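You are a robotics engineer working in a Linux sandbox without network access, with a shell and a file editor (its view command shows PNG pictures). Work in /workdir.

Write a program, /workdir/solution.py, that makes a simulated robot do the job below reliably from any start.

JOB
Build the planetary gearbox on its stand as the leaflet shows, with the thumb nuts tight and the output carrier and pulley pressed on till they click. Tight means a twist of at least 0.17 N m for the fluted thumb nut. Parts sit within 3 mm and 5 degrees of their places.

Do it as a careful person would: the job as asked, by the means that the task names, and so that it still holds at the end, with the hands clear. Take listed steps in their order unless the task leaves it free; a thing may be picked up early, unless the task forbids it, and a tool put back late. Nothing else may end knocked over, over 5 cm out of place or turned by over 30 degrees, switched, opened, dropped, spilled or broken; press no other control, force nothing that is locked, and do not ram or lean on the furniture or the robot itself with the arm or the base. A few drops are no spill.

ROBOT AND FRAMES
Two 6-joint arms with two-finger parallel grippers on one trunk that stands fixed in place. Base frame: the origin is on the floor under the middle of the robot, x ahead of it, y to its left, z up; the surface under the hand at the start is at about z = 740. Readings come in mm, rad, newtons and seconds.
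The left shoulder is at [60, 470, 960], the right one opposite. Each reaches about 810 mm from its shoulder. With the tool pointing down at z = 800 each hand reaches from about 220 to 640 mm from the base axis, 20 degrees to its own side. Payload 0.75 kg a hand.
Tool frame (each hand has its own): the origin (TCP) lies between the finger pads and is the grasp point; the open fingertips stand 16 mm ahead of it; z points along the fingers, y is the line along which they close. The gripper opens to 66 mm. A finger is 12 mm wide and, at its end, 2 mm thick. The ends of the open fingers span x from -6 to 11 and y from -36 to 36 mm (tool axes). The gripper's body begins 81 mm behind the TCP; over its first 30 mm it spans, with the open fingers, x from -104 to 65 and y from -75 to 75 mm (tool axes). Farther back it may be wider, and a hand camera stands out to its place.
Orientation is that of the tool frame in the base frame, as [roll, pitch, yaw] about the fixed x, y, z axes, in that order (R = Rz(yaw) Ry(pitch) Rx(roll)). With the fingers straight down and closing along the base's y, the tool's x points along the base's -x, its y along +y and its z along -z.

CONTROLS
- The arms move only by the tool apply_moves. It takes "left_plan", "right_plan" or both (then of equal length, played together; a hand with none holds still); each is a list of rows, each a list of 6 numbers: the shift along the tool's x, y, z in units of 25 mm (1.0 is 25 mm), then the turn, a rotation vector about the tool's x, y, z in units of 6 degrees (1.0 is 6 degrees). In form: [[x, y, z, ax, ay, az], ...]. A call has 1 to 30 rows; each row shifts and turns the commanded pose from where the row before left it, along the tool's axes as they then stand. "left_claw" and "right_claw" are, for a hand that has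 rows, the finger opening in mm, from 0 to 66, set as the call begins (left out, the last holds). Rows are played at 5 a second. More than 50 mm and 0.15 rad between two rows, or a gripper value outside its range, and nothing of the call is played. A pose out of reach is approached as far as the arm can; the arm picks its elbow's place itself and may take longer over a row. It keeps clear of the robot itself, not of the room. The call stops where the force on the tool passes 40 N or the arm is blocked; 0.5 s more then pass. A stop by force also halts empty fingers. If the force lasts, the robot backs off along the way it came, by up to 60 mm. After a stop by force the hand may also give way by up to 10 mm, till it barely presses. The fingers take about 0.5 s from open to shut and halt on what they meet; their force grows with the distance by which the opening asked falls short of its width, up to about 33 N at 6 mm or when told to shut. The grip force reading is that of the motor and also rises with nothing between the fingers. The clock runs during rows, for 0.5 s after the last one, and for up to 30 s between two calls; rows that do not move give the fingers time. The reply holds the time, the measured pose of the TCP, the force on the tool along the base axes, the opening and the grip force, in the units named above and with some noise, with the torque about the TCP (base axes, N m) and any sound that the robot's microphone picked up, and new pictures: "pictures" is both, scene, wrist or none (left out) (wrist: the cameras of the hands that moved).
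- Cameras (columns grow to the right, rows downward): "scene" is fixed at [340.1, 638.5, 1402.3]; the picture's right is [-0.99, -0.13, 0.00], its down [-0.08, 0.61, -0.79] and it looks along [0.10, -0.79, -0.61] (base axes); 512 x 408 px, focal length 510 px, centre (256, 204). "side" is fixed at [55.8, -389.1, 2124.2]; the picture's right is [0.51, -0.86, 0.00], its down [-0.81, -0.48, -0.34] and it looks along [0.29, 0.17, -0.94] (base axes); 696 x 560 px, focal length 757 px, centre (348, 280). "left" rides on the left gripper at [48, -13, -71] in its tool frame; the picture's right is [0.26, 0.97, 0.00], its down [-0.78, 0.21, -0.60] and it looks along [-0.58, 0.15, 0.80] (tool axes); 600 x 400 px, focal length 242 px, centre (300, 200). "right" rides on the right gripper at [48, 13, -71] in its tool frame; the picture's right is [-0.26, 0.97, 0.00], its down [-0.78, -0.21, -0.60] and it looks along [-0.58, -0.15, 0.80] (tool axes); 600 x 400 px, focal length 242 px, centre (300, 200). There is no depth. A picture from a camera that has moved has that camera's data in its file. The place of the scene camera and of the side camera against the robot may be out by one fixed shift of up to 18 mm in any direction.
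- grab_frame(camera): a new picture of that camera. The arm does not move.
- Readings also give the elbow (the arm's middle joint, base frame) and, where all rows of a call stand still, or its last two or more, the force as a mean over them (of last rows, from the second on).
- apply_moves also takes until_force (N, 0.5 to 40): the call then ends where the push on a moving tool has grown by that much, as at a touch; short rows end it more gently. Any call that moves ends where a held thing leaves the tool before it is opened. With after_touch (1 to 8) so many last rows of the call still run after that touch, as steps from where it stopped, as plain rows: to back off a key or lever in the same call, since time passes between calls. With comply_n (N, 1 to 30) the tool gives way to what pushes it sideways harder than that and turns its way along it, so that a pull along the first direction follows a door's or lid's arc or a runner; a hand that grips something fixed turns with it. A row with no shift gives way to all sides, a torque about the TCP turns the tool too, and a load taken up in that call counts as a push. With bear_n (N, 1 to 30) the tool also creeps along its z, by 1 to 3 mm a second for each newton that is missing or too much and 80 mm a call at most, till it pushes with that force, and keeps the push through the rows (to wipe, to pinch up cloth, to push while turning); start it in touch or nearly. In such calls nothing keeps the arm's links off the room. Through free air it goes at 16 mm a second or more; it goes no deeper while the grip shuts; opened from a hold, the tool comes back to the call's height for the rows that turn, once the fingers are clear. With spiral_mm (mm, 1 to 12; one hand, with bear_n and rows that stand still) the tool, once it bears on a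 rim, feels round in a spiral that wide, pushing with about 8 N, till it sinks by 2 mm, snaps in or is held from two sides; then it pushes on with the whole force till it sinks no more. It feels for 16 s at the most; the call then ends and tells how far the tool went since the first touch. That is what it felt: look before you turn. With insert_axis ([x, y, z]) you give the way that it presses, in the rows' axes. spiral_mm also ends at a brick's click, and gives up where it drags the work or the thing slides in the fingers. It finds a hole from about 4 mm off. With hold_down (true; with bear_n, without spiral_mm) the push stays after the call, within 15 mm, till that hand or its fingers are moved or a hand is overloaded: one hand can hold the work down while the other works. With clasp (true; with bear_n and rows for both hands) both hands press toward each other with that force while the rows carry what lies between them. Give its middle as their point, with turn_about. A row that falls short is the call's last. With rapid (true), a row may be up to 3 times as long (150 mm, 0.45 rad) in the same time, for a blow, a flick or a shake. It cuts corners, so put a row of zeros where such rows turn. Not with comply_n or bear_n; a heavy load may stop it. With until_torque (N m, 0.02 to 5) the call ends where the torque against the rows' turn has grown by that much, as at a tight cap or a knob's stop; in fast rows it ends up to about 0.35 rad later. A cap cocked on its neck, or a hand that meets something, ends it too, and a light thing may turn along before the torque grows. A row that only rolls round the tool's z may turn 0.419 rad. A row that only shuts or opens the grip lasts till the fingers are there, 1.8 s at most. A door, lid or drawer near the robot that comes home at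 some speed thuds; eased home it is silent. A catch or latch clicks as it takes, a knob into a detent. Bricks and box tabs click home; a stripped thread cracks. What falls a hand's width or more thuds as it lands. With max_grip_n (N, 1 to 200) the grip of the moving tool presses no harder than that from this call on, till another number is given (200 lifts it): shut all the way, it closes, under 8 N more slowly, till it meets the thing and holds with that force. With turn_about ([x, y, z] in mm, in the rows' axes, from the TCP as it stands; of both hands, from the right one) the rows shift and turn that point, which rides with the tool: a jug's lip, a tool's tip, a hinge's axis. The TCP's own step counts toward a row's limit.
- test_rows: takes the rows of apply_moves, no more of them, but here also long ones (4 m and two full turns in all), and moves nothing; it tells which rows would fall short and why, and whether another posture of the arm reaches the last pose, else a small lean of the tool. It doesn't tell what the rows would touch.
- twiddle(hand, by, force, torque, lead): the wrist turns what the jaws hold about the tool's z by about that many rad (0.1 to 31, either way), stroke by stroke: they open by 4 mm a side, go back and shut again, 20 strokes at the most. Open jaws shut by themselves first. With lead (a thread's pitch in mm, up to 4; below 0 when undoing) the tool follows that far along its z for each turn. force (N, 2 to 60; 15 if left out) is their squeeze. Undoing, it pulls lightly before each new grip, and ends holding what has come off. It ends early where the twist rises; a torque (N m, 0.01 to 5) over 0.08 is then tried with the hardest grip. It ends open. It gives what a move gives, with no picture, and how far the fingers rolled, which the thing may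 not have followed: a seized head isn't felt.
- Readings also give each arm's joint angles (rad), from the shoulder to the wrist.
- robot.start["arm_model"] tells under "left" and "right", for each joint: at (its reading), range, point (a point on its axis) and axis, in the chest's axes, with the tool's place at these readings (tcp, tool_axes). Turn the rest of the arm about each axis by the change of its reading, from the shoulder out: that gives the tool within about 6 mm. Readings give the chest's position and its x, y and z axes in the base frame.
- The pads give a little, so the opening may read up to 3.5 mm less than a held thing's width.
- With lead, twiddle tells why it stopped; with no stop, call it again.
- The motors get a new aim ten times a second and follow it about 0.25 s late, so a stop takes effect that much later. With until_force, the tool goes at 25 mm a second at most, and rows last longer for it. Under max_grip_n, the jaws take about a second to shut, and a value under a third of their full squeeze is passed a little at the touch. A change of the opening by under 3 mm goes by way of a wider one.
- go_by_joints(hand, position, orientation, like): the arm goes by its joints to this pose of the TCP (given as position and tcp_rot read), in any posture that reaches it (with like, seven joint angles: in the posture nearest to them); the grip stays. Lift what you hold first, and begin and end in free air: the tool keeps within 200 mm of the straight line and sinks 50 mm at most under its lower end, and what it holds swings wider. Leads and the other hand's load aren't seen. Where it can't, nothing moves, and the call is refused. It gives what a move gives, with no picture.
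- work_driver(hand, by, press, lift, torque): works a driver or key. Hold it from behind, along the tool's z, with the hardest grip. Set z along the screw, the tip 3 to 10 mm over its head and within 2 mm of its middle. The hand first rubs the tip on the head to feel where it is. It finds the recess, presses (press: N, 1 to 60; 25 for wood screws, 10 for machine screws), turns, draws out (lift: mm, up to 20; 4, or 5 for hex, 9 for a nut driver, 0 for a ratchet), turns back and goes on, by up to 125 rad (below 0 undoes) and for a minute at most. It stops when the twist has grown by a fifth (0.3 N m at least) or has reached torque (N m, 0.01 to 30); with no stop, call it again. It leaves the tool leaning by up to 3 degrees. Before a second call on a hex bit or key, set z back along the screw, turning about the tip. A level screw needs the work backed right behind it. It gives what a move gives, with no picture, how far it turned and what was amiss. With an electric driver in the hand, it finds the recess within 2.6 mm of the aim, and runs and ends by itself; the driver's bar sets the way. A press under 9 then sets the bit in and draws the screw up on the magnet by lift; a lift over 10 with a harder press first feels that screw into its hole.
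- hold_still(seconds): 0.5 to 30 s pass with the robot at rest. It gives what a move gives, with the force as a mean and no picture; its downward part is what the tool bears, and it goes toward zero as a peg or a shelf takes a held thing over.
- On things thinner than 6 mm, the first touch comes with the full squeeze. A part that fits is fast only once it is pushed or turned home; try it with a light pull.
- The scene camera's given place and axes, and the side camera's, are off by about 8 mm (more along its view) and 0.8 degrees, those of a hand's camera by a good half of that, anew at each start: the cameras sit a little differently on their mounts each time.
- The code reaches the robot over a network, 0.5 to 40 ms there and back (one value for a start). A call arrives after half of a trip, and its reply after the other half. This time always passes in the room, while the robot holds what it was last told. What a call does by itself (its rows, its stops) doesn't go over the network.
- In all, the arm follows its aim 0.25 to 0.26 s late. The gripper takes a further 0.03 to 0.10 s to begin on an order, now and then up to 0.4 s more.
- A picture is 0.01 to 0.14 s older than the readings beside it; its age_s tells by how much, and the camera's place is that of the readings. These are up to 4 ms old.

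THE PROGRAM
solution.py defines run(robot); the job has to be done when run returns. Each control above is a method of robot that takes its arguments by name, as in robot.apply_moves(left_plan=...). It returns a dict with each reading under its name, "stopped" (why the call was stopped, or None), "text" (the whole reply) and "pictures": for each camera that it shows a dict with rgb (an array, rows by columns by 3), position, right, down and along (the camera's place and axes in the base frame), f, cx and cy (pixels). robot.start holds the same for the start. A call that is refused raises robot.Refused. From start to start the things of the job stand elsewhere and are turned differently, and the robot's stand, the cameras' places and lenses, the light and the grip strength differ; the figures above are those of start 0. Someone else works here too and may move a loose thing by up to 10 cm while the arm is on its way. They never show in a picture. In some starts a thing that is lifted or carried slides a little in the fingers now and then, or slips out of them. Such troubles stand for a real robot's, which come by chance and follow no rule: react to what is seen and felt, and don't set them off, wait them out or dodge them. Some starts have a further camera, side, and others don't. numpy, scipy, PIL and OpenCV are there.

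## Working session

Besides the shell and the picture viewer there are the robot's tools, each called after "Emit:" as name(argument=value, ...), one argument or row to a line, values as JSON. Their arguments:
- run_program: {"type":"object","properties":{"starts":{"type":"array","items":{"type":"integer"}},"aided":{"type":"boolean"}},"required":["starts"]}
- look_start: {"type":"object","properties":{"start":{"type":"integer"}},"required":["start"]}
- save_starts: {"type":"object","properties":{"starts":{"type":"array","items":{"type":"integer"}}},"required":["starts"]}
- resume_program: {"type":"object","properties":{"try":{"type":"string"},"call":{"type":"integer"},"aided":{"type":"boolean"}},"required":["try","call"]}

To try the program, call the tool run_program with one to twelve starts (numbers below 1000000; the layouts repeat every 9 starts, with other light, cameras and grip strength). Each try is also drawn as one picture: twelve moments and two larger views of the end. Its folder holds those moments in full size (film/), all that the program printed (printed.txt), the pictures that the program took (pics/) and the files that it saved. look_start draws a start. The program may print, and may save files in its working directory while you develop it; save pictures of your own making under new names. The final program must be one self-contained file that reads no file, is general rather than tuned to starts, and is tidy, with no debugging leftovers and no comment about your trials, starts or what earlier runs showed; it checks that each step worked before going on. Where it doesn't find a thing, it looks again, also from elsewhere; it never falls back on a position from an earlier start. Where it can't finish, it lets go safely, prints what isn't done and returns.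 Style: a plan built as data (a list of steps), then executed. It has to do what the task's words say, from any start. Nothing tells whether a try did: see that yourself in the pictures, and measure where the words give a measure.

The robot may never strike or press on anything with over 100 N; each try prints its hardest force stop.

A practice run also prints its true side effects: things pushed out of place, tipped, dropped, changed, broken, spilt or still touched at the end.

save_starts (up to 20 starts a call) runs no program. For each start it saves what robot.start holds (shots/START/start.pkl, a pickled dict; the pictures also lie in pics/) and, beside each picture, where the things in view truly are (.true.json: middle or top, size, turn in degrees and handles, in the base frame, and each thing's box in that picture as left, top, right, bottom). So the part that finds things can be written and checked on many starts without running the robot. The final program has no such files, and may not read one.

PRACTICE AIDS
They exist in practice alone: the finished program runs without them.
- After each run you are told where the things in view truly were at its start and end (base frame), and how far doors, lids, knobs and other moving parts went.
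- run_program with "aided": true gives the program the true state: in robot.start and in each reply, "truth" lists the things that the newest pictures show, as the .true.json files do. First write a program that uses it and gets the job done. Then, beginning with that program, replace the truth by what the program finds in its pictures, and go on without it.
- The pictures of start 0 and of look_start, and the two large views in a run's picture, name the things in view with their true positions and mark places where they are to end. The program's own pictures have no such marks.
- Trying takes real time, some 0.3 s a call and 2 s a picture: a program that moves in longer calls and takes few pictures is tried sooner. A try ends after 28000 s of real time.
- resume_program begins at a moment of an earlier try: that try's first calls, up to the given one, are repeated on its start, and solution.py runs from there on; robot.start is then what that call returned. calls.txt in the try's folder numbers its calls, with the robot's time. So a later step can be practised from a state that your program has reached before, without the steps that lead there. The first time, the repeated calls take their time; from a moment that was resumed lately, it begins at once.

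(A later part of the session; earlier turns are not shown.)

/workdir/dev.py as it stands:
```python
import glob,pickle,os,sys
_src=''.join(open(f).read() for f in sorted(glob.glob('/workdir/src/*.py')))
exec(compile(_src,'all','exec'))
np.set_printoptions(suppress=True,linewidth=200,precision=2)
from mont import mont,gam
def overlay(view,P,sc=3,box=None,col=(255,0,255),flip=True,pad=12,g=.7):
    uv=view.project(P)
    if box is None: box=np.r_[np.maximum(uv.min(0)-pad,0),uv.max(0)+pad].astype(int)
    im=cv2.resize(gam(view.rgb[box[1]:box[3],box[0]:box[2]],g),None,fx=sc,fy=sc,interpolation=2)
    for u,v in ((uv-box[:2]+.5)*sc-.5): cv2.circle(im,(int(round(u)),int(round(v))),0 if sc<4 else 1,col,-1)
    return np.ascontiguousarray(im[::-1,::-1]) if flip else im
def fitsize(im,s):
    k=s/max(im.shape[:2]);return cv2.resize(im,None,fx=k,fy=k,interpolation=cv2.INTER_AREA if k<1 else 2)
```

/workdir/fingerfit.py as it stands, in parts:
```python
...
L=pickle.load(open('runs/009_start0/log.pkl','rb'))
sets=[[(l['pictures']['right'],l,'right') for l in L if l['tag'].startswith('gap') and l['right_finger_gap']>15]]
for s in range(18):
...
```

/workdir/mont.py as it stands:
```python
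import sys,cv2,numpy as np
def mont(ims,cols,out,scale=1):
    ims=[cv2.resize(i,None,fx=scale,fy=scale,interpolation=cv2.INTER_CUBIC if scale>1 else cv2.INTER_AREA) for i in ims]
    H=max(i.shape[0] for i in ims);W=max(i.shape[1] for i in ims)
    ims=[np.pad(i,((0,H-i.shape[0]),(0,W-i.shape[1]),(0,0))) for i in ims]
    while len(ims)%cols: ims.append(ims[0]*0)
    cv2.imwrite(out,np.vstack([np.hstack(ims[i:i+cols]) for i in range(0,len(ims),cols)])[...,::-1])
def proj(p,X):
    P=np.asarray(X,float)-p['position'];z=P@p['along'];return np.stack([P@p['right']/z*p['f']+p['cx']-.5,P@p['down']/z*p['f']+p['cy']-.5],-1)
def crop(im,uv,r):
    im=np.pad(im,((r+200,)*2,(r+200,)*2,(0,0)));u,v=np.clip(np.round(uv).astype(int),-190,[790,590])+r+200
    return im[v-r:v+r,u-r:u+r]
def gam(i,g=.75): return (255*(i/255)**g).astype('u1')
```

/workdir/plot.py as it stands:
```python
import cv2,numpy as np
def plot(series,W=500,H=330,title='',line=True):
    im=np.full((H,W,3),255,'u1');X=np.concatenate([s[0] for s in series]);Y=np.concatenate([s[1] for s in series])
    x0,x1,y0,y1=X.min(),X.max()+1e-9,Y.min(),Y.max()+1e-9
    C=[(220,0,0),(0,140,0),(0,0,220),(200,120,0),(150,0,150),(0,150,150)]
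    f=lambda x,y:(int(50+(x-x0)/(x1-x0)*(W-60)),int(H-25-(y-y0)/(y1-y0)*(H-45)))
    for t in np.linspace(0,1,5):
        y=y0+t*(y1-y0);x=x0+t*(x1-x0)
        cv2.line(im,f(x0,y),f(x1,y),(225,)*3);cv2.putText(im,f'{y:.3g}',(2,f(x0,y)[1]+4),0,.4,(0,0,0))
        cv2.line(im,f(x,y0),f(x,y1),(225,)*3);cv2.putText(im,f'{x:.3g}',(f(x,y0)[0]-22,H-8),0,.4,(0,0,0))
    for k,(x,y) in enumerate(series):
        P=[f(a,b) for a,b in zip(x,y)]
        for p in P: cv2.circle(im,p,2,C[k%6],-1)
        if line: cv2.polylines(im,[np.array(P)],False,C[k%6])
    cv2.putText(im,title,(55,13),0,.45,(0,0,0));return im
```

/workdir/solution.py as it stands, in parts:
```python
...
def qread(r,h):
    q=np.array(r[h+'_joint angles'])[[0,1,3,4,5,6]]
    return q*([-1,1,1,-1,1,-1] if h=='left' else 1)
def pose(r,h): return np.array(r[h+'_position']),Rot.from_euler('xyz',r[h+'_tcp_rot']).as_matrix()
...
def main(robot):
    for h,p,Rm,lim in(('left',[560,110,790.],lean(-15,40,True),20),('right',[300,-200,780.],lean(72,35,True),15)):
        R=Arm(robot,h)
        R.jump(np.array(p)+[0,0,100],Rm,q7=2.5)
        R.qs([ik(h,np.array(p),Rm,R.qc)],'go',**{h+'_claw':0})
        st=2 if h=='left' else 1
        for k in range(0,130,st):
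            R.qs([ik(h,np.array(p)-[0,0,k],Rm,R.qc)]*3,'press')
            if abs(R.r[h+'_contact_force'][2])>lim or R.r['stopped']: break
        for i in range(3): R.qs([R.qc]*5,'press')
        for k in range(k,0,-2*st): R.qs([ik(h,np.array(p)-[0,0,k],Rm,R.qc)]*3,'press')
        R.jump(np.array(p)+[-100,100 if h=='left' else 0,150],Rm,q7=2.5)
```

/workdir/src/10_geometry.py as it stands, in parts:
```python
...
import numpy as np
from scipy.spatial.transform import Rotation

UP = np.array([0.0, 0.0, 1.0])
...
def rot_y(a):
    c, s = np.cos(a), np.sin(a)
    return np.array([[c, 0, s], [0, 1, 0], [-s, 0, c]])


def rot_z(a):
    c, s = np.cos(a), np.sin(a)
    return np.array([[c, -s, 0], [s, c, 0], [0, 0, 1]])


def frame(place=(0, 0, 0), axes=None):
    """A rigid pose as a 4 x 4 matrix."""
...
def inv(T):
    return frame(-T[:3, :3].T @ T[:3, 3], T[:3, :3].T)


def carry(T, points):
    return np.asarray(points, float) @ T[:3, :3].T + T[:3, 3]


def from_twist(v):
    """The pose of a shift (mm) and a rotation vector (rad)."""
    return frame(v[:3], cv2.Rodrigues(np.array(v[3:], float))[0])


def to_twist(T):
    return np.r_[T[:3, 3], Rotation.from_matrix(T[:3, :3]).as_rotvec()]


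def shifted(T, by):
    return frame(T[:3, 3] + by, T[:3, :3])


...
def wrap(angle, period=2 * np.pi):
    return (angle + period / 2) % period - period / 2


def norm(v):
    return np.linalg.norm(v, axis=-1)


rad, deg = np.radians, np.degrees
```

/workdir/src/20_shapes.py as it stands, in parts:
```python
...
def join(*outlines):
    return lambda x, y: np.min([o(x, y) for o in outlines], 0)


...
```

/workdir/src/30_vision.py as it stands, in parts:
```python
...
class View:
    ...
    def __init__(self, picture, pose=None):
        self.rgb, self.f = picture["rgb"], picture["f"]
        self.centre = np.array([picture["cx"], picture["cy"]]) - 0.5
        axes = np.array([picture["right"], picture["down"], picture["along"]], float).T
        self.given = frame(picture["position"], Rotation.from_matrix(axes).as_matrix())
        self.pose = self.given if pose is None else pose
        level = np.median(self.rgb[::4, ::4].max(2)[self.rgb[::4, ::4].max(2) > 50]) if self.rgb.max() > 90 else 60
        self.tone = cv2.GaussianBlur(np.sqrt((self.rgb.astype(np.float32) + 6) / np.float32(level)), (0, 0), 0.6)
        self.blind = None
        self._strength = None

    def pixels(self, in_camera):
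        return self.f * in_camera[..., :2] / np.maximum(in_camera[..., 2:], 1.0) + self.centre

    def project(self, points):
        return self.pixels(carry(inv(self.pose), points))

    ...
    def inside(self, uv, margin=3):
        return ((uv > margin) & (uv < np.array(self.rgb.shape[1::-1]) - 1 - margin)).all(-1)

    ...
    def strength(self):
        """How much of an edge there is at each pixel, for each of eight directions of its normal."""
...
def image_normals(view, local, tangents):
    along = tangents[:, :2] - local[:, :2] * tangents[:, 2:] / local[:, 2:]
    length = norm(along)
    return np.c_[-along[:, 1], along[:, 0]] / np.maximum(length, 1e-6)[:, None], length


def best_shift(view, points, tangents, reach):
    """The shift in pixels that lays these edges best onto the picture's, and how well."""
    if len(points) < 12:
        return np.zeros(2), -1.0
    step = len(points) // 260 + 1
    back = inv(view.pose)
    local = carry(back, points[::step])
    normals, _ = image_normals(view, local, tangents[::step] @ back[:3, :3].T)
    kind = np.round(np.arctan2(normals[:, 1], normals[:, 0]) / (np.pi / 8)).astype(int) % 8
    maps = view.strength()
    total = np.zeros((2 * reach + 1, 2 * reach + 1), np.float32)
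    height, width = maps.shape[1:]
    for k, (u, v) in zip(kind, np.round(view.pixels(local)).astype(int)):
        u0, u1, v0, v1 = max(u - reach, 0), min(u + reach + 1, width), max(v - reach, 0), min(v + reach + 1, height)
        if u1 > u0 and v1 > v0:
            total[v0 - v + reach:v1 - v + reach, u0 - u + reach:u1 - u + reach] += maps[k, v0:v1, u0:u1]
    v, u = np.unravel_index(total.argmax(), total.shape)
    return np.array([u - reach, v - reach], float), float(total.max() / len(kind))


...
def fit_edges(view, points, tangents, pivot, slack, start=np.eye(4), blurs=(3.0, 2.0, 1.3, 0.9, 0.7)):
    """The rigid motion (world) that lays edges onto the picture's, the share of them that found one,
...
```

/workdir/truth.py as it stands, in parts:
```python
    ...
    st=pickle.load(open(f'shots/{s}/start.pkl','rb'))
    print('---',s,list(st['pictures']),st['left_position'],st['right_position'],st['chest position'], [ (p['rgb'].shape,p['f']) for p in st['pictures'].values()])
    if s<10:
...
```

View /workdir/v/a.png

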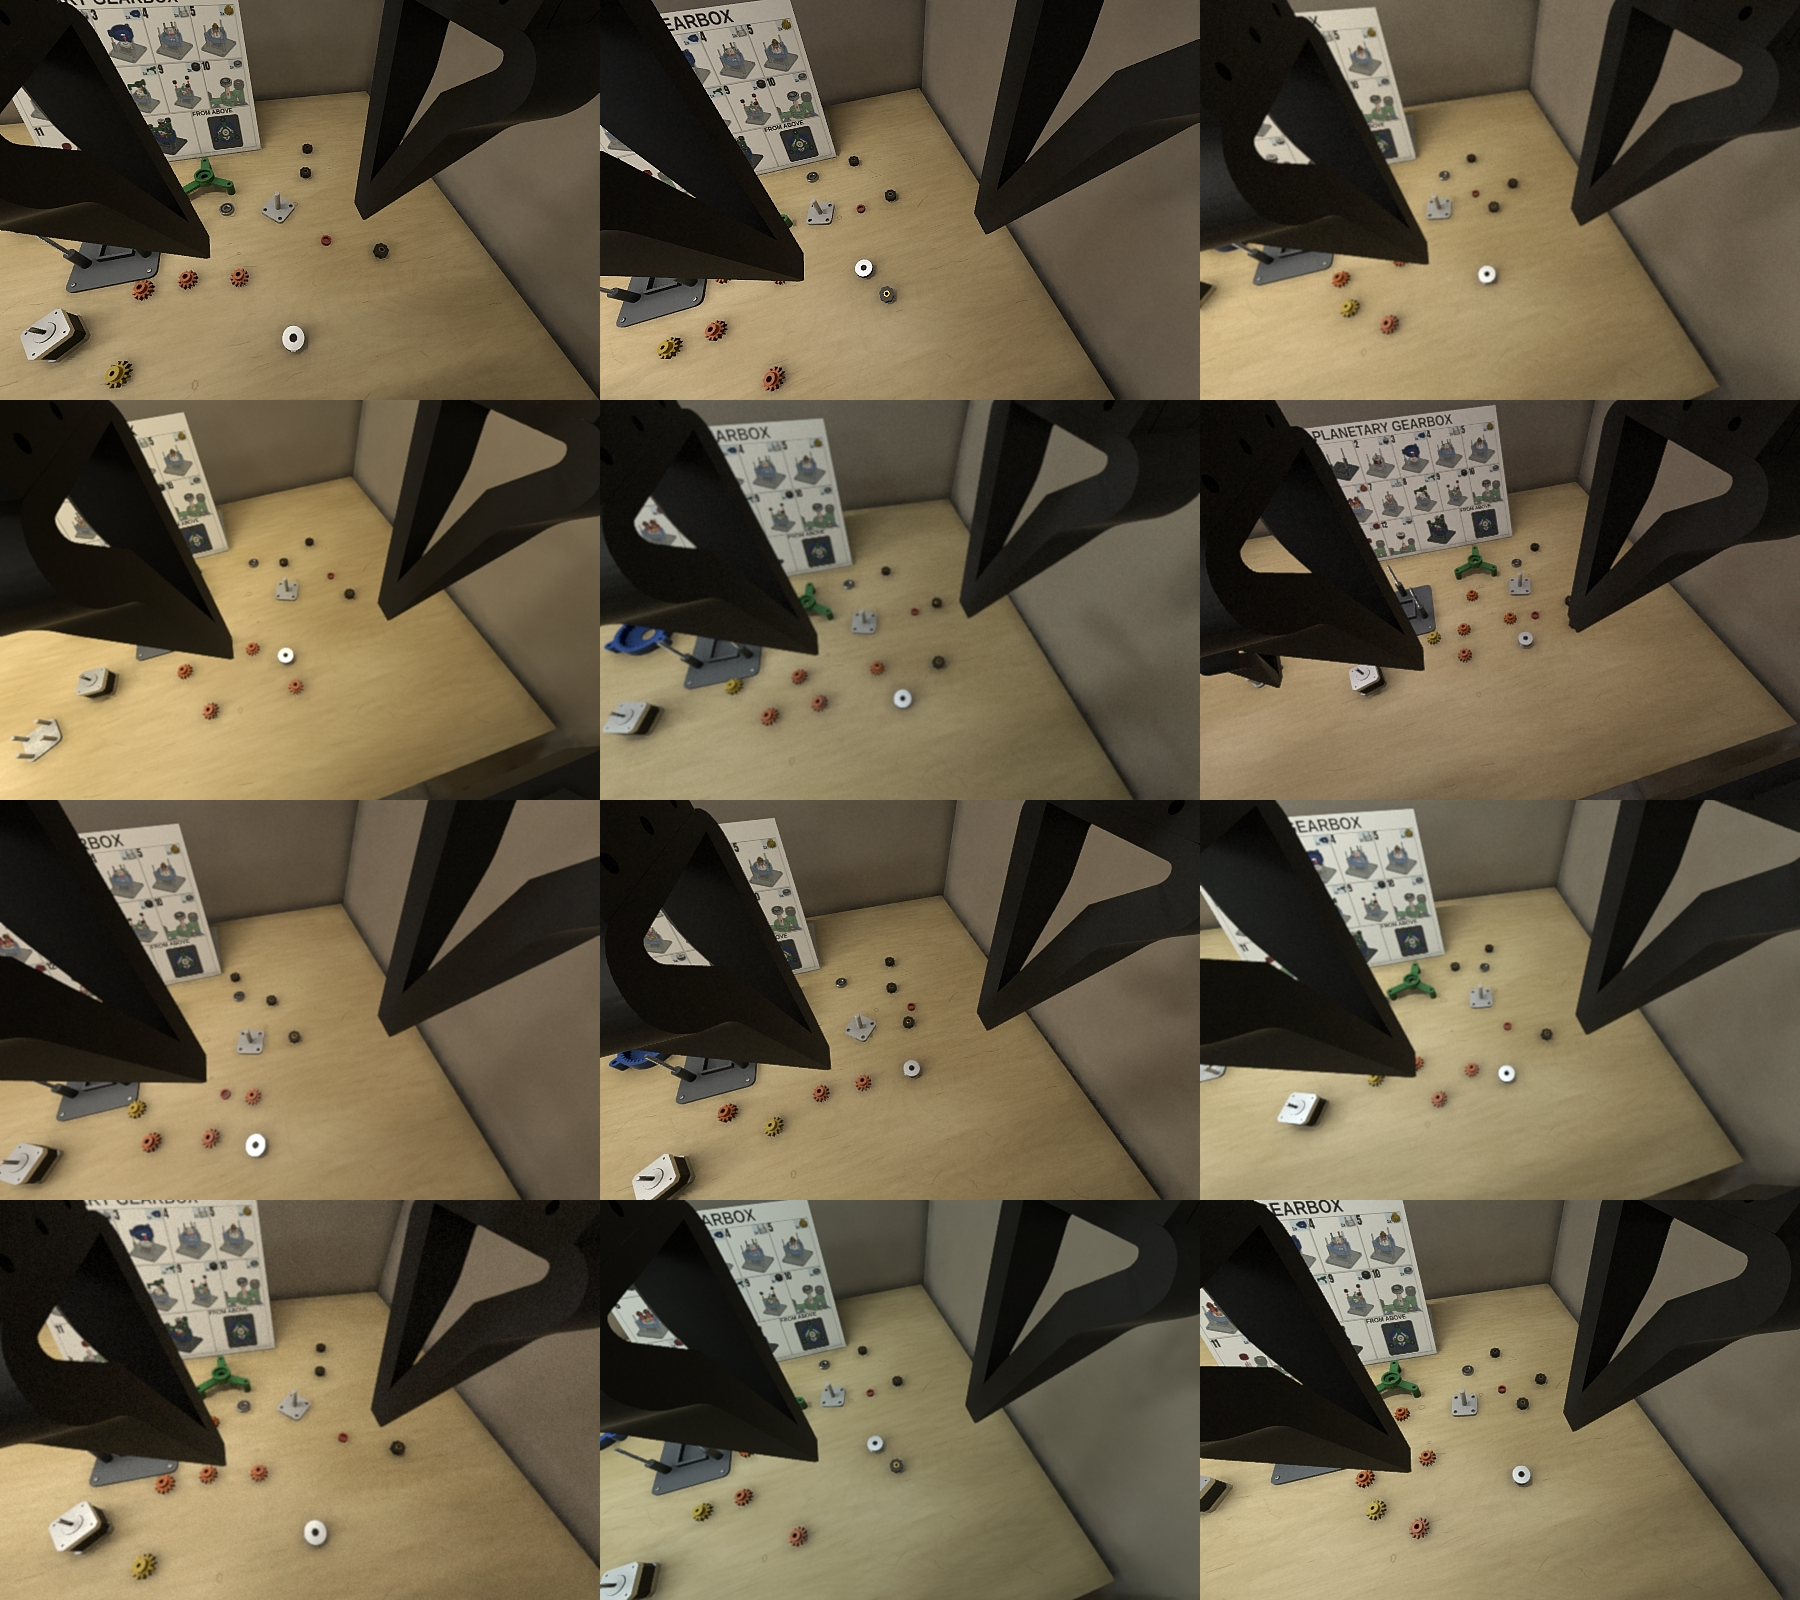

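```bash
cd /workdir && sed -i 's/^from scipy.spatial.transform import Rotation/from scipy.spatial import ConvexHull\nfrom scipy.spatial.transform import Rotation/' src/10_geometry.py && cat > src/40_gripper.py <<'E'


# ---------------------------------------------------------------- the gripper, in its tool frame

TIP = np.array([0.5, 0.0, 16.4])       # the wedge-shaped fingers pinch with their end edges
OPEN = 66.0
FINGER_EDGES = np.array([[8.47, 0.04, 16.6, -0.74, -0.17, 16.33], [-3.04, 0.17, 13.55, -25.31, 6.34, -47.68],
                         [0.83, 2.03, -2.04, -18.25, 7.22, -55.25], [1.81, 2.04, -3.16, 9.89, 6.29, -44.03],
                         [7.73, 3.55, 14.73, 18.7, 26.34, -38.87]]).reshape(-1, 2, 3)
# Each block is two level rectangles: x from, x to, y from, y to, z.
FINGER_BLOCKS = [((-2, 8.5, 0, 2.6, 16.4), (-22, 19, 5.6, 26, -38)), ((-22, 27, 5.6, 27, -38), (-30, 27, 8, 27, -81))]
BODY_BLOCKS = [((-25, 25, -75, 75, -81), (-25, 25, -75, 75, -111)), ((25, 65, -28, 28, -66), (25, 65, -28, 28, -95)),
               ((-104, -62, -24, 24, -101), (-116, -25, -24, 24, -127)), ((-35, 35, -35, 35, -111), (-35, 35, -35, 35, -230))]


def block_skin(block, spacing):
    """Points all over a block's surface."""
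    front, back = np.array(block, float)
    spans = np.maximum(front[[1, 3]] - front[[0, 2]], back[[1, 3]] - back[[0, 2]])
    counts = [int(s / spacing) + 2 for s in (*spans, front[4] - back[4])]
    a, b, c = np.meshgrid(*(np.linspace(0, 1, n) for n in counts), indexing="ij")
    skin = (a % 1 == 0) | (b % 1 == 0) | (c % 1 == 0)
    a, b, box = a[skin], b[skin], front + c[skin][:, None] * (back - front)
    return np.c_[box[:, 0] + a * (box[:, 1] - box[:, 0]), box[:, 2] + b * (box[:, 3] - box[:, 2]), box[:, 4]]


FINGER_SKIN = np.vstack([block_skin(FINGER_BLOCKS[0], 3.0), block_skin(FINGER_BLOCKS[1], 6.0)])
BODY_SKIN = np.vstack([block_skin(block, 8.0) for block in BODY_BLOCKS])
FINGER_FACES = [np.unique(ConvexHull(block_skin(block, 1000)).equations.round(4), axis=0) for block in FINGER_BLOCKS]


def both_fingers(points, gap):
    one = points + [0, gap / 2, 0]
    return np.vstack([one, one * [1, -1, 1]])


def fingers_hide(points, eye, gap, margin=0.8):
    """Which points the fingers hide from the eye, all in the tool frame."""
    hidden = np.zeros(len(points), bool)
    for side in (1, -1):
        p, e = (np.asarray(v) * [1, side, 1] - [0, gap / 2, 0] for v in (points, eye))
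        for faces in FINGER_FACES:
            closing = (p - e) @ faces[:, :3].T
            t = (margin - faces[:, 3] - faces[:, :3] @ e) / (closing + 1e-9)
            hidden |= np.where(closing < 0, t, 0).max(1) < np.minimum(np.where(closing < 0, 1, t).min(1), 1)
    return hidden


def finger_edges(gap):
    counts = (8, 40, 30, 20, 36)
    points = np.vstack([a + (b - a) * np.linspace(0.08, 0.9, n)[:, None] for (a, b), n in zip(FINGER_EDGES, counts)])
    along = FINGER_EDGES[:, 1] - FINGER_EDGES[:, 0]
    return both_fingers(points, gap), both_fingers(np.repeat(along / norm(along)[:, None], counts, 0), 0)


def find_mount(view, given, gap):
    """The camera's true pose in the tool frame, from where it sees the fingers, and the share of edges found."""
    points, tangents = finger_edges(gap)
    local = carry(inv(given), points[::2])
    normals, _ = image_normals(view, local, tangents[::2] @ given[:3, :3])
    maps = np.stack([cv2.GaussianBlur(m, (0, 0), 2.0) for m in view.strength()])
    shifts = np.mgrid[-12:12.1:1, -12:12.1:1, -21:21.1:1.5].reshape(3, -1).T
    uv = view.pixels(local - shifts[:, None])
    u, v = np.moveaxis(np.clip(np.round(uv).astype(int), 0, np.array(maps.shape[:0:-1]) - 1), -1, 0)
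    view.pose = given @ frame(shifts[(maps[direction_of(normals), v, u] * view.inside(uv)).mean(1).argmax()])
    seen = view.inside(view.project(points), 6)
    motion, share, _ = fit_edges(view, points[seen], tangents[seen], view.pose, [4, 4, 6, 0.007, 0.007, 0.007])
    return inv(motion) @ view.pose, share


def leaning(tip, heading, lean):
    """The tool pose with its TIP at this point, the fingers level with each other and pointing down and toward
    the heading. The camera is then uppermost and, at a lean of 36 degrees, looks straight down."""
    axes = rot_z(heading) @ rot_y(-lean) @ np.diag([1.0, -1.0, -1.0])
    return frame(np.asarray(tip, float) - axes @ TIP, axes)


def stance(T):
    """The tip, heading and lean of a tool pose."""
    heading = np.arctan2(T[0, 1], -T[1, 1])
    return carry(T, TIP), heading, np.arctan2(T[0, 2] * np.cos(heading) + T[1, 2] * np.sin(heading), -T[2, 2])
E
python3 - <<'E'
import re
s=open('/workdir/src/30_vision.py').read()
s=s.replace('''def best_shift(''','''def direction_of(normals):
    return np.round(np.arctan2(normals[:, 1], normals[:, 0]) / (np.pi / 8)).astype(int) % 8


def best_shift(''')
s=s.replace("    kind = np.round(np.arctan2(normals[:, 1], normals[:, 0]) / (np.pi / 8)).astype(int) % 8\n","    kind = direction_of(normals)\n")
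open('/workdir/src/30_vision.py','w').write(s)
E
cat > src/50_arm.py <<'E'


# ---------------------------------------------------------------- an arm

UPPER_ARM, ELBOW_OFFSET, FOREARM, HAND = np.hypot(300, 60), np.arctan2(60, 300), 300.0, 199.7
LOWEST = np.array([-3.0, -1.75, ELBOW_OFFSET + 0.26, -2.95, 0.17, -2.95])
HIGHEST = np.array([3.0, 1.19, 3.0, 2.95, 2.1, 2.95])
SAG = np.array([0, -0.021, -0.002, 0, 0, 0])              # aim less joint angle, in the middle of the play
PLAY = np.array([0.0015, 0.014, 0.005, 0.002, 0.002, 0.002])
CRUISE = TABLE + 165                                      # the fingertips' height over everything on the table


def chain(q):
    """The tool pose as seen from the shoulder, and the axis and a point of each joint."""
    turret = rot_z(q[0])
    forearm = turret @ rot_y(q[1] + q[2])
    wrist = forearm @ rot_z(q[3])
    tool = wrist @ rot_y(q[4]) @ rot_z(q[5])
    elbow = UPPER_ARM * (turret @ rot_y(q[1] + ELBOW_OFFSET))[:, 2]
    centre = elbow + FOREARM * forearm[:, 2]
    axes = np.array([UP, turret[:, 1], turret[:, 1], forearm[:, 2], wrist[:, 1], tool[:, 2]])
    return frame(centre + HAND * tool[:, 2], tool), axes, np.array([0 * UP, 0 * UP, elbow, centre, centre, centre])


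def joints_for(T):
    """The inverse of chain, with the elbow up and the wrist bent forward."""
    centre = T[:3, 3] - HAND * T[:3, 2]
    span = norm(centre)
    bend = np.arccos(np.clip((span ** 2 - UPPER_ARM ** 2 - FOREARM ** 2) / (2 * UPPER_ARM * FOREARM), -1, 1))
    q0, q2 = np.arctan2(centre[1], centre[0]), bend + ELBOW_OFFSET
    q1 = np.arccos(centre[2] / span) - np.arctan2(FOREARM * np.sin(bend), UPPER_ARM + FOREARM * np.cos(bend)) - ELBOW_OFFSET
    M = (rot_z(q0) @ rot_y(q1 + q2)).T @ T[:3, :3]
    return np.array([q0, q1, q2, np.arctan2(M[1, 2], M[0, 2]), np.arccos(np.clip(M[2, 2], -1, 1)), np.arctan2(M[2, 1], -M[2, 0])])


def jacobian(q, point=np.zeros(3)):
    """How a point of the tool shifts and turns (base axes) with each joint."""
    T, axes, places = chain(q)
    return np.r_[np.cross(axes, carry(T, point) - places).T, axes.T]


def within_limits(q):
    return bool(((q > LOWEST) & (q < HIGHEST)).all())


class Arm:
    """One arm: its readings, what it was last told, and how it truly differs from its readings."""
    # The spread of self.errors: joint offsets, droop of four joints, the shoulder's place, the camera's mount.
    SPREAD = np.r_[[0.04] * 6, [0.02] * 4, 2, 2, 4, [0.4] * 3, [0.003] * 3]

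    def __init__(self, robot, side):
        self.robot, self.side = robot, side
        self.signs = np.array([-1, 1, 1, -1, 1, -1]) if side == "left" else np.ones(6)
        self.shoulder = np.array(robot.start["chest position"]) + [60, 470 if side == "left" else -470, 0]
        self.errors, self.mount, self.play = np.zeros(len(self.SPREAD)), None, np.zeros(6)
        self.read(robot.start)
        self.aim = self.q

    # ---- geometry

    def nominal(self, q):
        return shifted(chain(q)[0], self.shoulder)

    def bent(self, q, errors):
        """By how much the links stand off from the joint readings."""
        T, axes, places = chain(q)
        levers = np.cross(axes[1:5], carry(T, [0, 0, -100]) - places[1:5])[:, 2] / 1000
        return errors[:6] + np.r_[0, errors[6:10] * levers, 0]

    def tool(self, q=None, errors=None):
        q, errors = self.q if q is None else q, self.errors if errors is None else errors
        return shifted(self.nominal(q + self.bent(q, errors)), errors[10:13])

    def eye(self, errors=None):
        return self.mount @ from_twist((self.errors if errors is None else errors)[13:])

    def solve(self, T):
        q = joints_for(shifted(T, -self.shoulder - self.errors[10:13]))
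        return q - self.bent(q, self.errors)

    def bearing(self, point):
        return np.arctan2(point[1] - self.shoulder[1], point[0] - self.shoulder[0])

    # ---- talking to the robot

    def read(self, reply):
        get = lambda name: np.array(reply[f"{self.side}_{name}"], float)
        q = get("joint angles")[[0, 1, 3, 4, 5, 6]] * self.signs
        T, told = self.nominal(q), Rotation.from_euler("xyz", get("tcp_rot"))
        miss = np.r_[get("position") - T[:3, 3], (told * Rotation.from_matrix(T[:3, :3].T)).as_rotvec(), np.zeros(6)]
        weights = 1 / np.r_[[0.07] * 3, [0.0005] * 9]
        self.q = q + np.linalg.lstsq(np.r_[jacobian(q), np.eye(6)] * weights[:, None], miss * weights, rcond=None)[0]
        self.force = get("mean force" if f"{self.side}_mean force" in reply else "contact_force")
        self.torque, self.gap, self.reply = get("torque"), float(get("finger_gap")), reply

    def note_aim(self, aim):
        self.play = np.clip(self.play + (aim - self.aim) / PLAY, -1, 1)
        self.aim = aim

    def send(self, aims, pace=1.0, claw=None, **options):
        """Plays these joint aims as rows. Returns whether all of them were played."""
        rows, last = [], self.aim
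        for aim in aims:
            stride = to_twist(inv(self.nominal(last)) @ self.nominal(aim))
            count = int(max(norm(stride[:3]) / 40, norm(stride[3:]) / 0.12, abs(aim - last).max() / 0.2) / pace) + 1
            rows += list(np.linspace(last, aim, count + 1)[1:])
            last = aim
        if claw is not None:
            options[self.side + "_claw"] = float(np.clip(claw, 0, OPEN))
        for part in np.array_split(rows, (len(rows) + 29) // 30):
            poses = [self.nominal(q) for q in (self.aim, *part)]
            plan = [(to_twist(inv(a) @ b) / np.repeat([25, rad(6)], 3)).tolist() for a, b in zip(poses, poses[1:])]
            self.read(self.robot.apply_moves(**{self.side + "_plan": plan}, **options))
            for aim in part:
                self.note_aim(aim)
            if self.reply["stopped"] or "short" in self.reply["text"]:
                self.note_aim(self.q)
                return False
        return True

    def jump(self, q):
        """Changes posture, high over the table."""
        T = self.nominal(q)
        self.read(self.robot.go_by_joints(hand=self.side, position=T[:3, 3].tolist(),
                                          orientation=Rotation.from_matrix(T[:3, :3]).as_euler("xyz").tolist(),
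                                          like=np.insert(q * self.signs, 2, 0).tolist()))
        self.note_aim(self.q if self.reply["stopped"] else q)

    def rest(self, rows=2, **options):
        return self.send([self.aim] * rows, **options)

    # ---- motion

    def follow(self, poses, **options):
        """Goes through these tool poses, allowing for sag and play."""
        goals = [self.solve(T) for T in poses]
        ways = np.clip(np.diff([self.q] + goals, axis=0) / PLAY, -1, 1)
        return self.send([q + SAG + PLAY * way for q, way in zip(goals, ways)], **options)

    def line(self, goal, step=25.0, **options):
        start = self.tool()
        turn, shift = to_twist(inv(start) @ goal)[3:], goal[:3, 3] - start[:3, 3]
        count = int(max(norm(shift) / step, norm(turn) / 0.1)) + 1
        return self.follow([shifted(start @ from_twist(np.r_[0, 0, 0, turn * t]), shift * t)
                            for t in np.linspace(0, 1, count + 1)[1:]], **options)

    def sweep(self, start, goal):
        """The poses on a way round the shoulder, or None where the arm can't keep to it."""
        def polar(T):
            tip, heading, lean = stance(T)
            bearing = self.bearing(tip)
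            return np.array([norm(tip[:2] - self.shoulder[:2]), bearing, tip[2], wrap(heading - bearing), lean])

        a, b = polar(start), polar(goal)
        count = int(max(abs(b - a) / [30, 0.05, 30, 0.1, 0.1])) + 2
        for tuck in (0, 25, 60):
            poses = []
            for t in np.linspace(0, 1, count + 1):
                r, bearing, z, skew, lean = a + t * (b - a)
                tip = self.shoulder[:2] + (r - tuck * np.sin(np.pi * t)) * np.array([np.cos(bearing), np.sin(bearing)])
                poses.append(leaning((*tip, z), bearing + skew, lean))
            qs = np.array([self.solve(T) for T in poses])
            if all(map(within_limits, qs[1:])) and abs(np.diff(qs, axis=0)).max() < 0.6:
                return poses[1:]
        return None

    def travel(self, goal, **options):
        """Goes to a pose at cruising height from another one."""
        here = self.tool()
        poses = self.sweep(here, goal) if abs(here[2, 1]) < 0.2 else None
        if poses is None:
            self.jump(self.solve(goal) + SAG)
            poses = [goal]
        return self.follow(poses, **options)

    def nudge(self, shift, turn=np.zeros(3), point=TIP, **options):
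        """One small move of a point of the tool, which leaves the sticky shoulder alone where that will do."""
        weights = 1 / np.array([0.15, 0.15, 0.6, 0.007, 0.007, 0.007])
        J, want = jacobian(self.q, point) * weights[:, None], np.r_[shift, turn] * weights

        def best(free):
            A = J * free
            dq = np.linalg.solve(A.T @ A + np.eye(6) / 0.05 ** 2, A.T @ want)
            return dq, norm(A @ dq - want)

        dq, _ = best(np.ones(6))
        if dq[1] * self.play[1] < 0.8 * abs(dq[1]):
            spared, miss = best(np.array([1, 0, 1, 1, 1, 1]))
            dq = spared if miss < 1.5 else dq
        way = np.sign(dq) * (abs(dq) > 0.0003)
        return self.send([self.aim + dq + 0.75 * PLAY * (way - self.play * abs(way))] * 2, **options)

    def miss(self, goal, point=TIP):
        """The shift of the point and the turn that would bring the tool to the goal."""
        T = self.tool()
        return carry(goal, point) - carry(T, point), Rotation.from_matrix(goal[:3, :3] @ T[:3, :3].T).as_rotvec()

    def settle(self, goal, across=0.5, upward=1.0, point=TIP, tries=8):
        """Nudges the tool till it is this near to the goal."""
        for _ in range(tries):
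            shift, turn = self.miss(goal, point)
            if norm(shift[:2]) < across and abs(shift[2]) < upward and norm(turn) < 0.02:
                return True
            self.nudge(0.85 * shift, 0.85 * turn, point)
        return False
E
cat > build.py <<'E'
import sys,glob
src=''.join(open(f).read() for f in sorted(glob.glob('/workdir/src/*.py')))
for f in sys.argv[1:]: src+='\n\n'+open(f).read()
open('/workdir/solution.py','w').write(src)
E
mkdir -p x; cat > x/survey.py <<'E'
import pickle
def run(robot):
    log=[]
    arms={s:Arm(robot,s) for s in('left','right')}
    try:
        for s,spots in(('left',[(380,230,25),(520,200,25),(500,70,25),(330,330,25)]),('right',[(330,-380,25),(500,-450,25),(630,-380,25),(570,-230,25),(520,-110,25),(400,-150,25),(400,-20,25)])):
            a=arms[s]
            for x,y,sk in spots:
                tip=np.array([x,y,CRUISE]);T=leaning(tip,a.bearing(tip)+rad(sk)*(1 if s=='left' else -1),rad(30))
                ok=a.travel(T);a.rest(pictures='wrist');log.append((s,a.reply))
                if not ok or not within_limits(a.solve(T)): print(s,x,y,ok,a.solve(T))
        a=arms['right'];res=[]
        for k in range(6):
            tip=np.array([560,-60,CRUISE])+np.random.uniform(-12,12,3);T=leaning(tip,a.bearing(tip)-rad(25),rad(38))
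            a.line(T);e=[a.miss(T)[0]]
            for i in range(6): sh,tu=a.miss(T);a.nudge(.85*sh,.85*tu);e.append(a.miss(T)[0])
            print([(round(float(norm(x[:2])),1),round(float(x[2]),1)) for x in e],deg(norm(a.miss(T)[1])).round(1))
    finally: pickle.dump((robot.start,log),open('log.pkl','wb'))
E
./py build.py x/survey.py
```

```text
(no output)
```

Emit:
run_program(
  starts=[0],
)

```text
start 0: the program ran to its end; ended at 75 s after 66 calls; force stops 0; side effects: none; picture: runs/012_start0/film.png
truly, at the start (base frame, mm): sun gear middle [351.0, -125.0, 749.0], turned -113.0 degrees; bare stepper motor middle [408.0, -50.0, 771.0], turned -55.0 degrees; ring gear housing middle [639.0, 43.0, 751.0], turned -88.0 degrees; pinned planet carrier middle [616.0, 197.0, 755.0], turned -69.0 degrees; bearing bridge middle [654.0, -227.0, 758.0], turned -88.0 degrees; sealed bearing middle [575.0, -262.0, 744.0], turned -115.0 degrees; spacer collar middle [474.0, -424.0, 744.0], turned -96.0 degrees; planet gear middle [453.0, -200.0, 749.0], turned 68.0 degrees; planet gear middle [440.0, -275.0, 749.0], turned 150.0 degrees; planet gear middle [450.0, -138.0, 749.0], turned 18.0 degrees; planet gear middle [548.0, -204.0, 749.0], turned 87.0 degrees; output carrier middle [557.0, -354.0, 765.0], turned -91.0 degrees; belt pulley middle [342.0, -339.0, 748.0], turned -108.0 degrees; fluted thumb nut middle [633.0, -425.0, 748.0], turned -78.0 degrees; fluted thumb nut middle [706.0, -447.0, 748.0], turned -114.0 degrees; fluted thumb nut middle [435.0, -505.0, 748.0], turned -64.0 degrees
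truly, at the end (base frame, mm): sun gear middle [351.0, -125.0, 749.0], turned -113.0 degrees; bare stepper motor middle [408.0, -50.0, 771.0], turned -55.0 degrees; ring gear housing middle [639.0, 43.0, 751.0], turned -88.0 degrees; pinned planet carrier middle [616.0, 197.0, 755.0], turned -69.0 degrees; bearing bridge middle [654.0, -227.0, 758.0], turned -88.0 degrees; sealed bearing middle [575.0, -262.0, 744.0], turned -115.0 degrees; spacer collar middle [474.0, -424.0, 744.0], turned -96.0 degrees; planet gear middle [453.0, -200.0, 749.0], turned 68.0 degrees; planet gear middle [440.0, -275.0, 749.0], turned 150.0 degrees; planet gear middle [450.0, -138.0, 749.0], turned 18.0 degrees; planet gear middle [548.0, -204.0, 749.0], turned 87.0 degrees; output carrier middle [557.0, -354.0, 765.0], turned -91.0 degrees; belt pulley middle [342.0, -339.0, 748.0], turned -108.0 degrees; fluted thumb nut middle [633.0, -425.0, 748.0], turned -78.0 degrees; fluted thumb nut middle [706.0, -447.0, 748.0], turned -114.0 degrees; fluted thumb nut middle [435.0, -505.0, 748.0], turned -64.0 degrees
[(4.7, 4.6), (1.5, 1.2), (1.5, 2.6), (0.6, 1.7), (0.6, 0.3), (0.2, -0.4), (0.2, -0.7)] 0.4
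[(2.4, 6.2), (0.6, 1.2), (0.8, -1.0), (2.1, -1.7), (1.3, -3.4), (0.6, -0.8), (1.1, 1.6)] 0.3
[(2.2, 4.2), (0.8, 1.8), (0.6, 0.9), (1.4, -1.1), (1.7, -0.8), (0.3, 1.2), (1.3, -2.4)] 0.2
[(1.4, 3.5), (0.6, 0.4), (0.8, 0.4), (1.1, -0.1), (0.6, 0.3), (0.5, -1.1), (1.6, -1.6)] 0.6
[(1.3, 4.8), (1.0, 0.1), (0.3, -0.1), (1.5, -0.9), (1.4, 0.0), (0.7, -0.9), (0.6, -1.3)] 0.5
[(3.3, 3.8), (0.4, -0.1), (2.1, -1.1), (0.8, 1.1), (0.2, 0.8), (0.3, 0.9), (0.9, -0.7)] 1.0
```

```bash
cd /workdir && cat > x/tiny.py <<'E'
import pickle
def run(robot):
    log=[]
    a=Arm(robot,'right')
    try:
        tip=np.array([570,-50,CRUISE]);T=leaning(tip,a.bearing(tip)-rad(25),rad(38));a.travel(T)
        a.line(shifted(T,[0,0,-20]));T0=a.nominal(a.aim)
        def go(tag,d,n=1,turn=(0,0,0)):
            a.send([joints_for(shifted(frame(T0[:3,3],from_twist(np.r_[0,0,0,turn])[:3,:3]@T0[:3,:3]),np.array(d)-a.shoulder))]*n);log.append((tag,a.aim,a.q,a.reply['clock']))
        b=a.bearing(tip);u=np.array([np.cos(b),np.sin(b),0]);w=np.cross(UP,u)
        for k in range(15): go('hold',[0,0,0])
        for k in range(25): go('t.02',w*.02*k)
        for k in range(25): go('t.1',w*(.5+.1*k))
        for rep in range(2):
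            for k in list(range(0,24))+list(range(24,0,-1)): go('lat',w*.33*k)
        for rep in range(2):
            for k in list(range(0,24))+list(range(24,0,-1)): go('rad',u*.33*k)
        for rep in range(20): go('flip',w*2*(rep%2),3)
        for k in range(60): go('down',-UP*.4*k)
    finally: pickle.dump(log,open('log.pkl','wb'))
E
./py build.py x/tiny.py
```

```text
(no output)
```

Emit:
run_program(
  starts=[0],
)

```text
start 0: the program ran to its end; ended at 260 s after 340 calls; force stops 0; side effects: none; picture: runs/013_start0/film.png
truly, at the start (base frame, mm): sun gear middle [351.0, -125.0, 749.0], turned -113.0 degrees; bare stepper motor middle [408.0, -50.0, 771.0], turned -55.0 degrees; ring gear housing middle [639.0, 43.0, 751.0], turned -88.0 degrees; pinned planet carrier middle [616.0, 197.0, 755.0], turned -69.0 degrees; bearing bridge middle [654.0, -227.0, 758.0], turned -88.0 degrees; sealed bearing middle [575.0, -262.0, 744.0], turned -115.0 degrees; spacer collar middle [474.0, -424.0, 744.0], turned -96.0 degrees; planet gear middle [453.0, -200.0, 749.0], turned 68.0 degrees; planet gear middle [440.0, -275.0, 749.0], turned 150.0 degrees; planet gear middle [450.0, -138.0, 749.0], turned 18.0 degrees; planet gear middle [548.0, -204.0, 749.0], turned 87.0 degrees; output carrier middle [557.0, -354.0, 765.0], turned -91.0 degrees; belt pulley middle [342.0, -339.0, 748.0], turned -108.0 degrees; fluted thumb nut middle [633.0, -425.0, 748.0], turned -78.0 degrees; fluted thumb nut middle [706.0, -447.0, 748.0], turned -114.0 degrees; fluted thumb nut middle [435.0, -505.0, 748.0], turned -64.0 degrees
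truly, at the end (base frame, mm): sun gear middle [351.0, -125.0, 749.0], turned -113.0 degrees; bare stepper motor middle [408.0, -50.0, 771.0], turned -55.0 degrees; ring gear housing middle [639.0, 43.0, 751.0], turned -88.0 degrees; pinned planet carrier middle [616.0, 197.0, 755.0], turned -69.0 degrees; bearing bridge middle [654.0, -227.0, 758.0], turned -88.0 degrees; sealed bearing middle [575.0, -262.0, 744.0], turned -115.0 degrees; spacer collar middle [474.0, -424.0, 744.0], turned -96.0 degrees; planet gear middle [453.0, -200.0, 749.0], turned 68.0 degrees; planet gear middle [440.0, -275.0, 749.0], turned 150.0 degrees; planet gear middle [450.0, -138.0, 749.0], turned 18.0 degrees; planet gear middle [548.0, -204.0, 749.0], turned 87.0 degrees; output carrier middle [557.0, -354.0, 765.0], turned -91.0 degrees; belt pulley middle [342.0, -339.0, 748.0], turned -108.0 degrees; fluted thumb nut middle [633.0, -425.0, 748.0], turned -78.0 degrees; fluted thumb nut middle [706.0, -447.0, 748.0], turned -114.0 degrees; fluted thumb nut middle [435.0, -505.0, 748.0], turned -64.0 degrees
```

```bash
cd /workdir && cat > /tmp/a.py <<'E'
from dev import *
from plot import plot
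L=pickle.load(open(sorted(glob.glob('runs/*/log.pkl'))[-1],'rb'))
ims=[];T0=chain(L[0][1])[0];b=np.arctan2(T0[1,3],T0[0,3]);B=rot_z(b)
for tags in(('hold','t.02','t.1'),('lat',),('rad',),('flip','down')):
    R=[l for l in L if l[0] in tags];n=np.arange(len(R))
    A=np.array([l[1] for l in R]);Q=np.array([l[2] for l in R])
    ims.append(plot([(n,1e3*(Q-A)[:,k]) for k in range(6)],600,380,str(tags)+' q-aim'))
    P=np.array([(carry(chain(q)[0],TIP)-carry(chain(a)[0],TIP))@B for a,q in zip(A,Q)])
    ims.append(plot([(n,P[:,k]) for k in range(3)],600,380,'tip-aim rad lat z'))
    ims.append(plot([(n,1e3*(Q-Q[0])[:,k]) for k in range(6)],600,380,'q'))
mont(ims,3,'v/a.png')
E
./py /tmp/a.py
```

```text
(no output)
```

View /workdir/v/a.png

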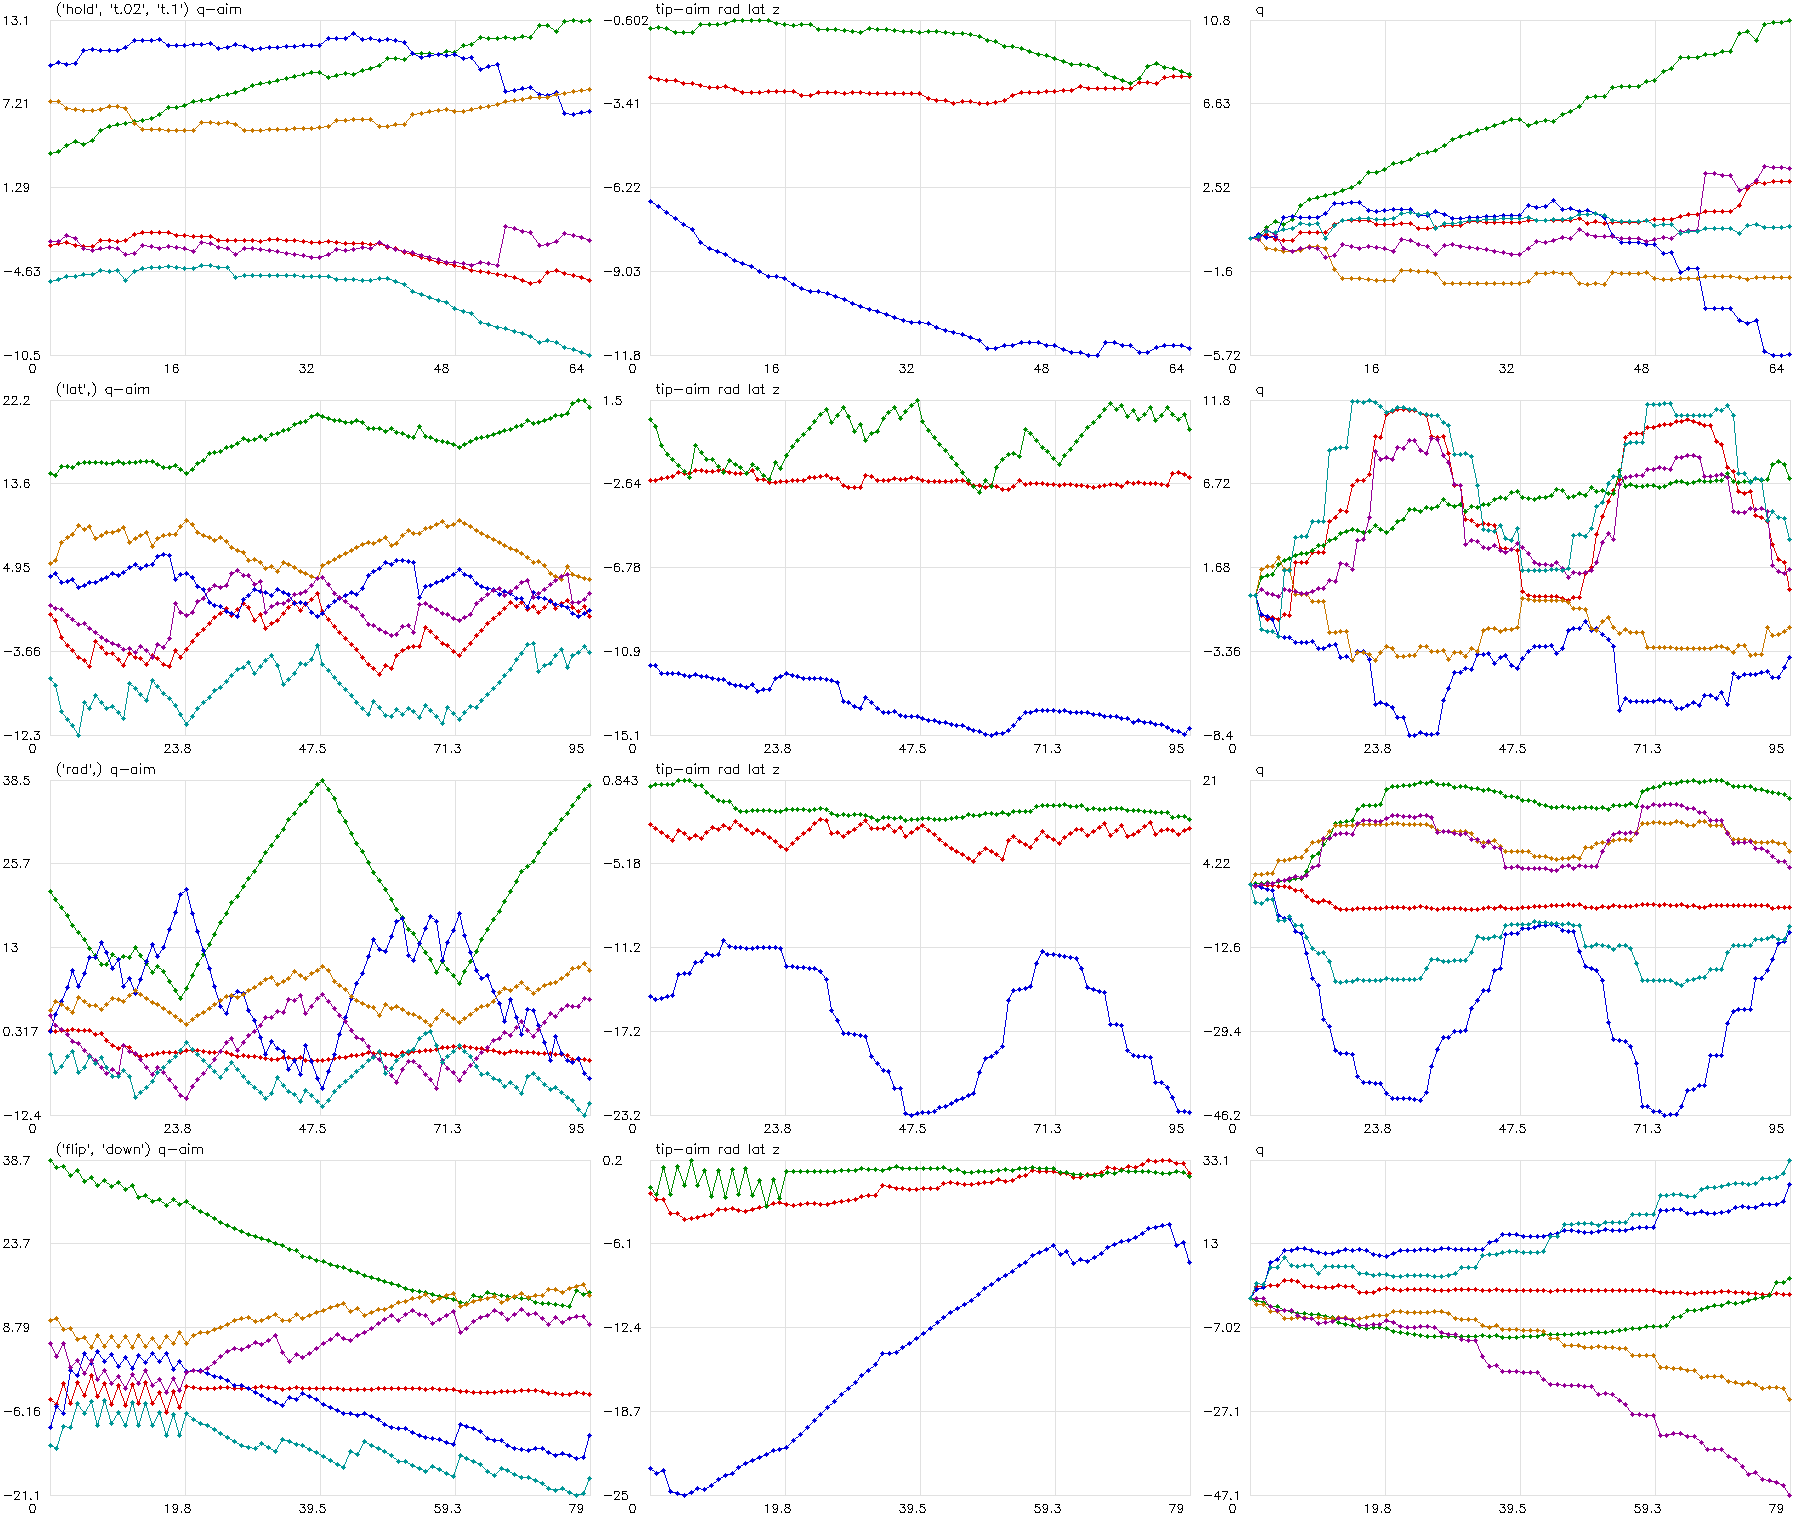

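```bash
cd /workdir && python3 - <<'E'
s=open('x/survey.py').read()
a=s.index("        a=arms['right'];res");b=s.index("    finally")
open('x/survey.py','w').write(s[:a]+s[b:])
E
./py build.py x/survey.py
```

```text
(no output)
```

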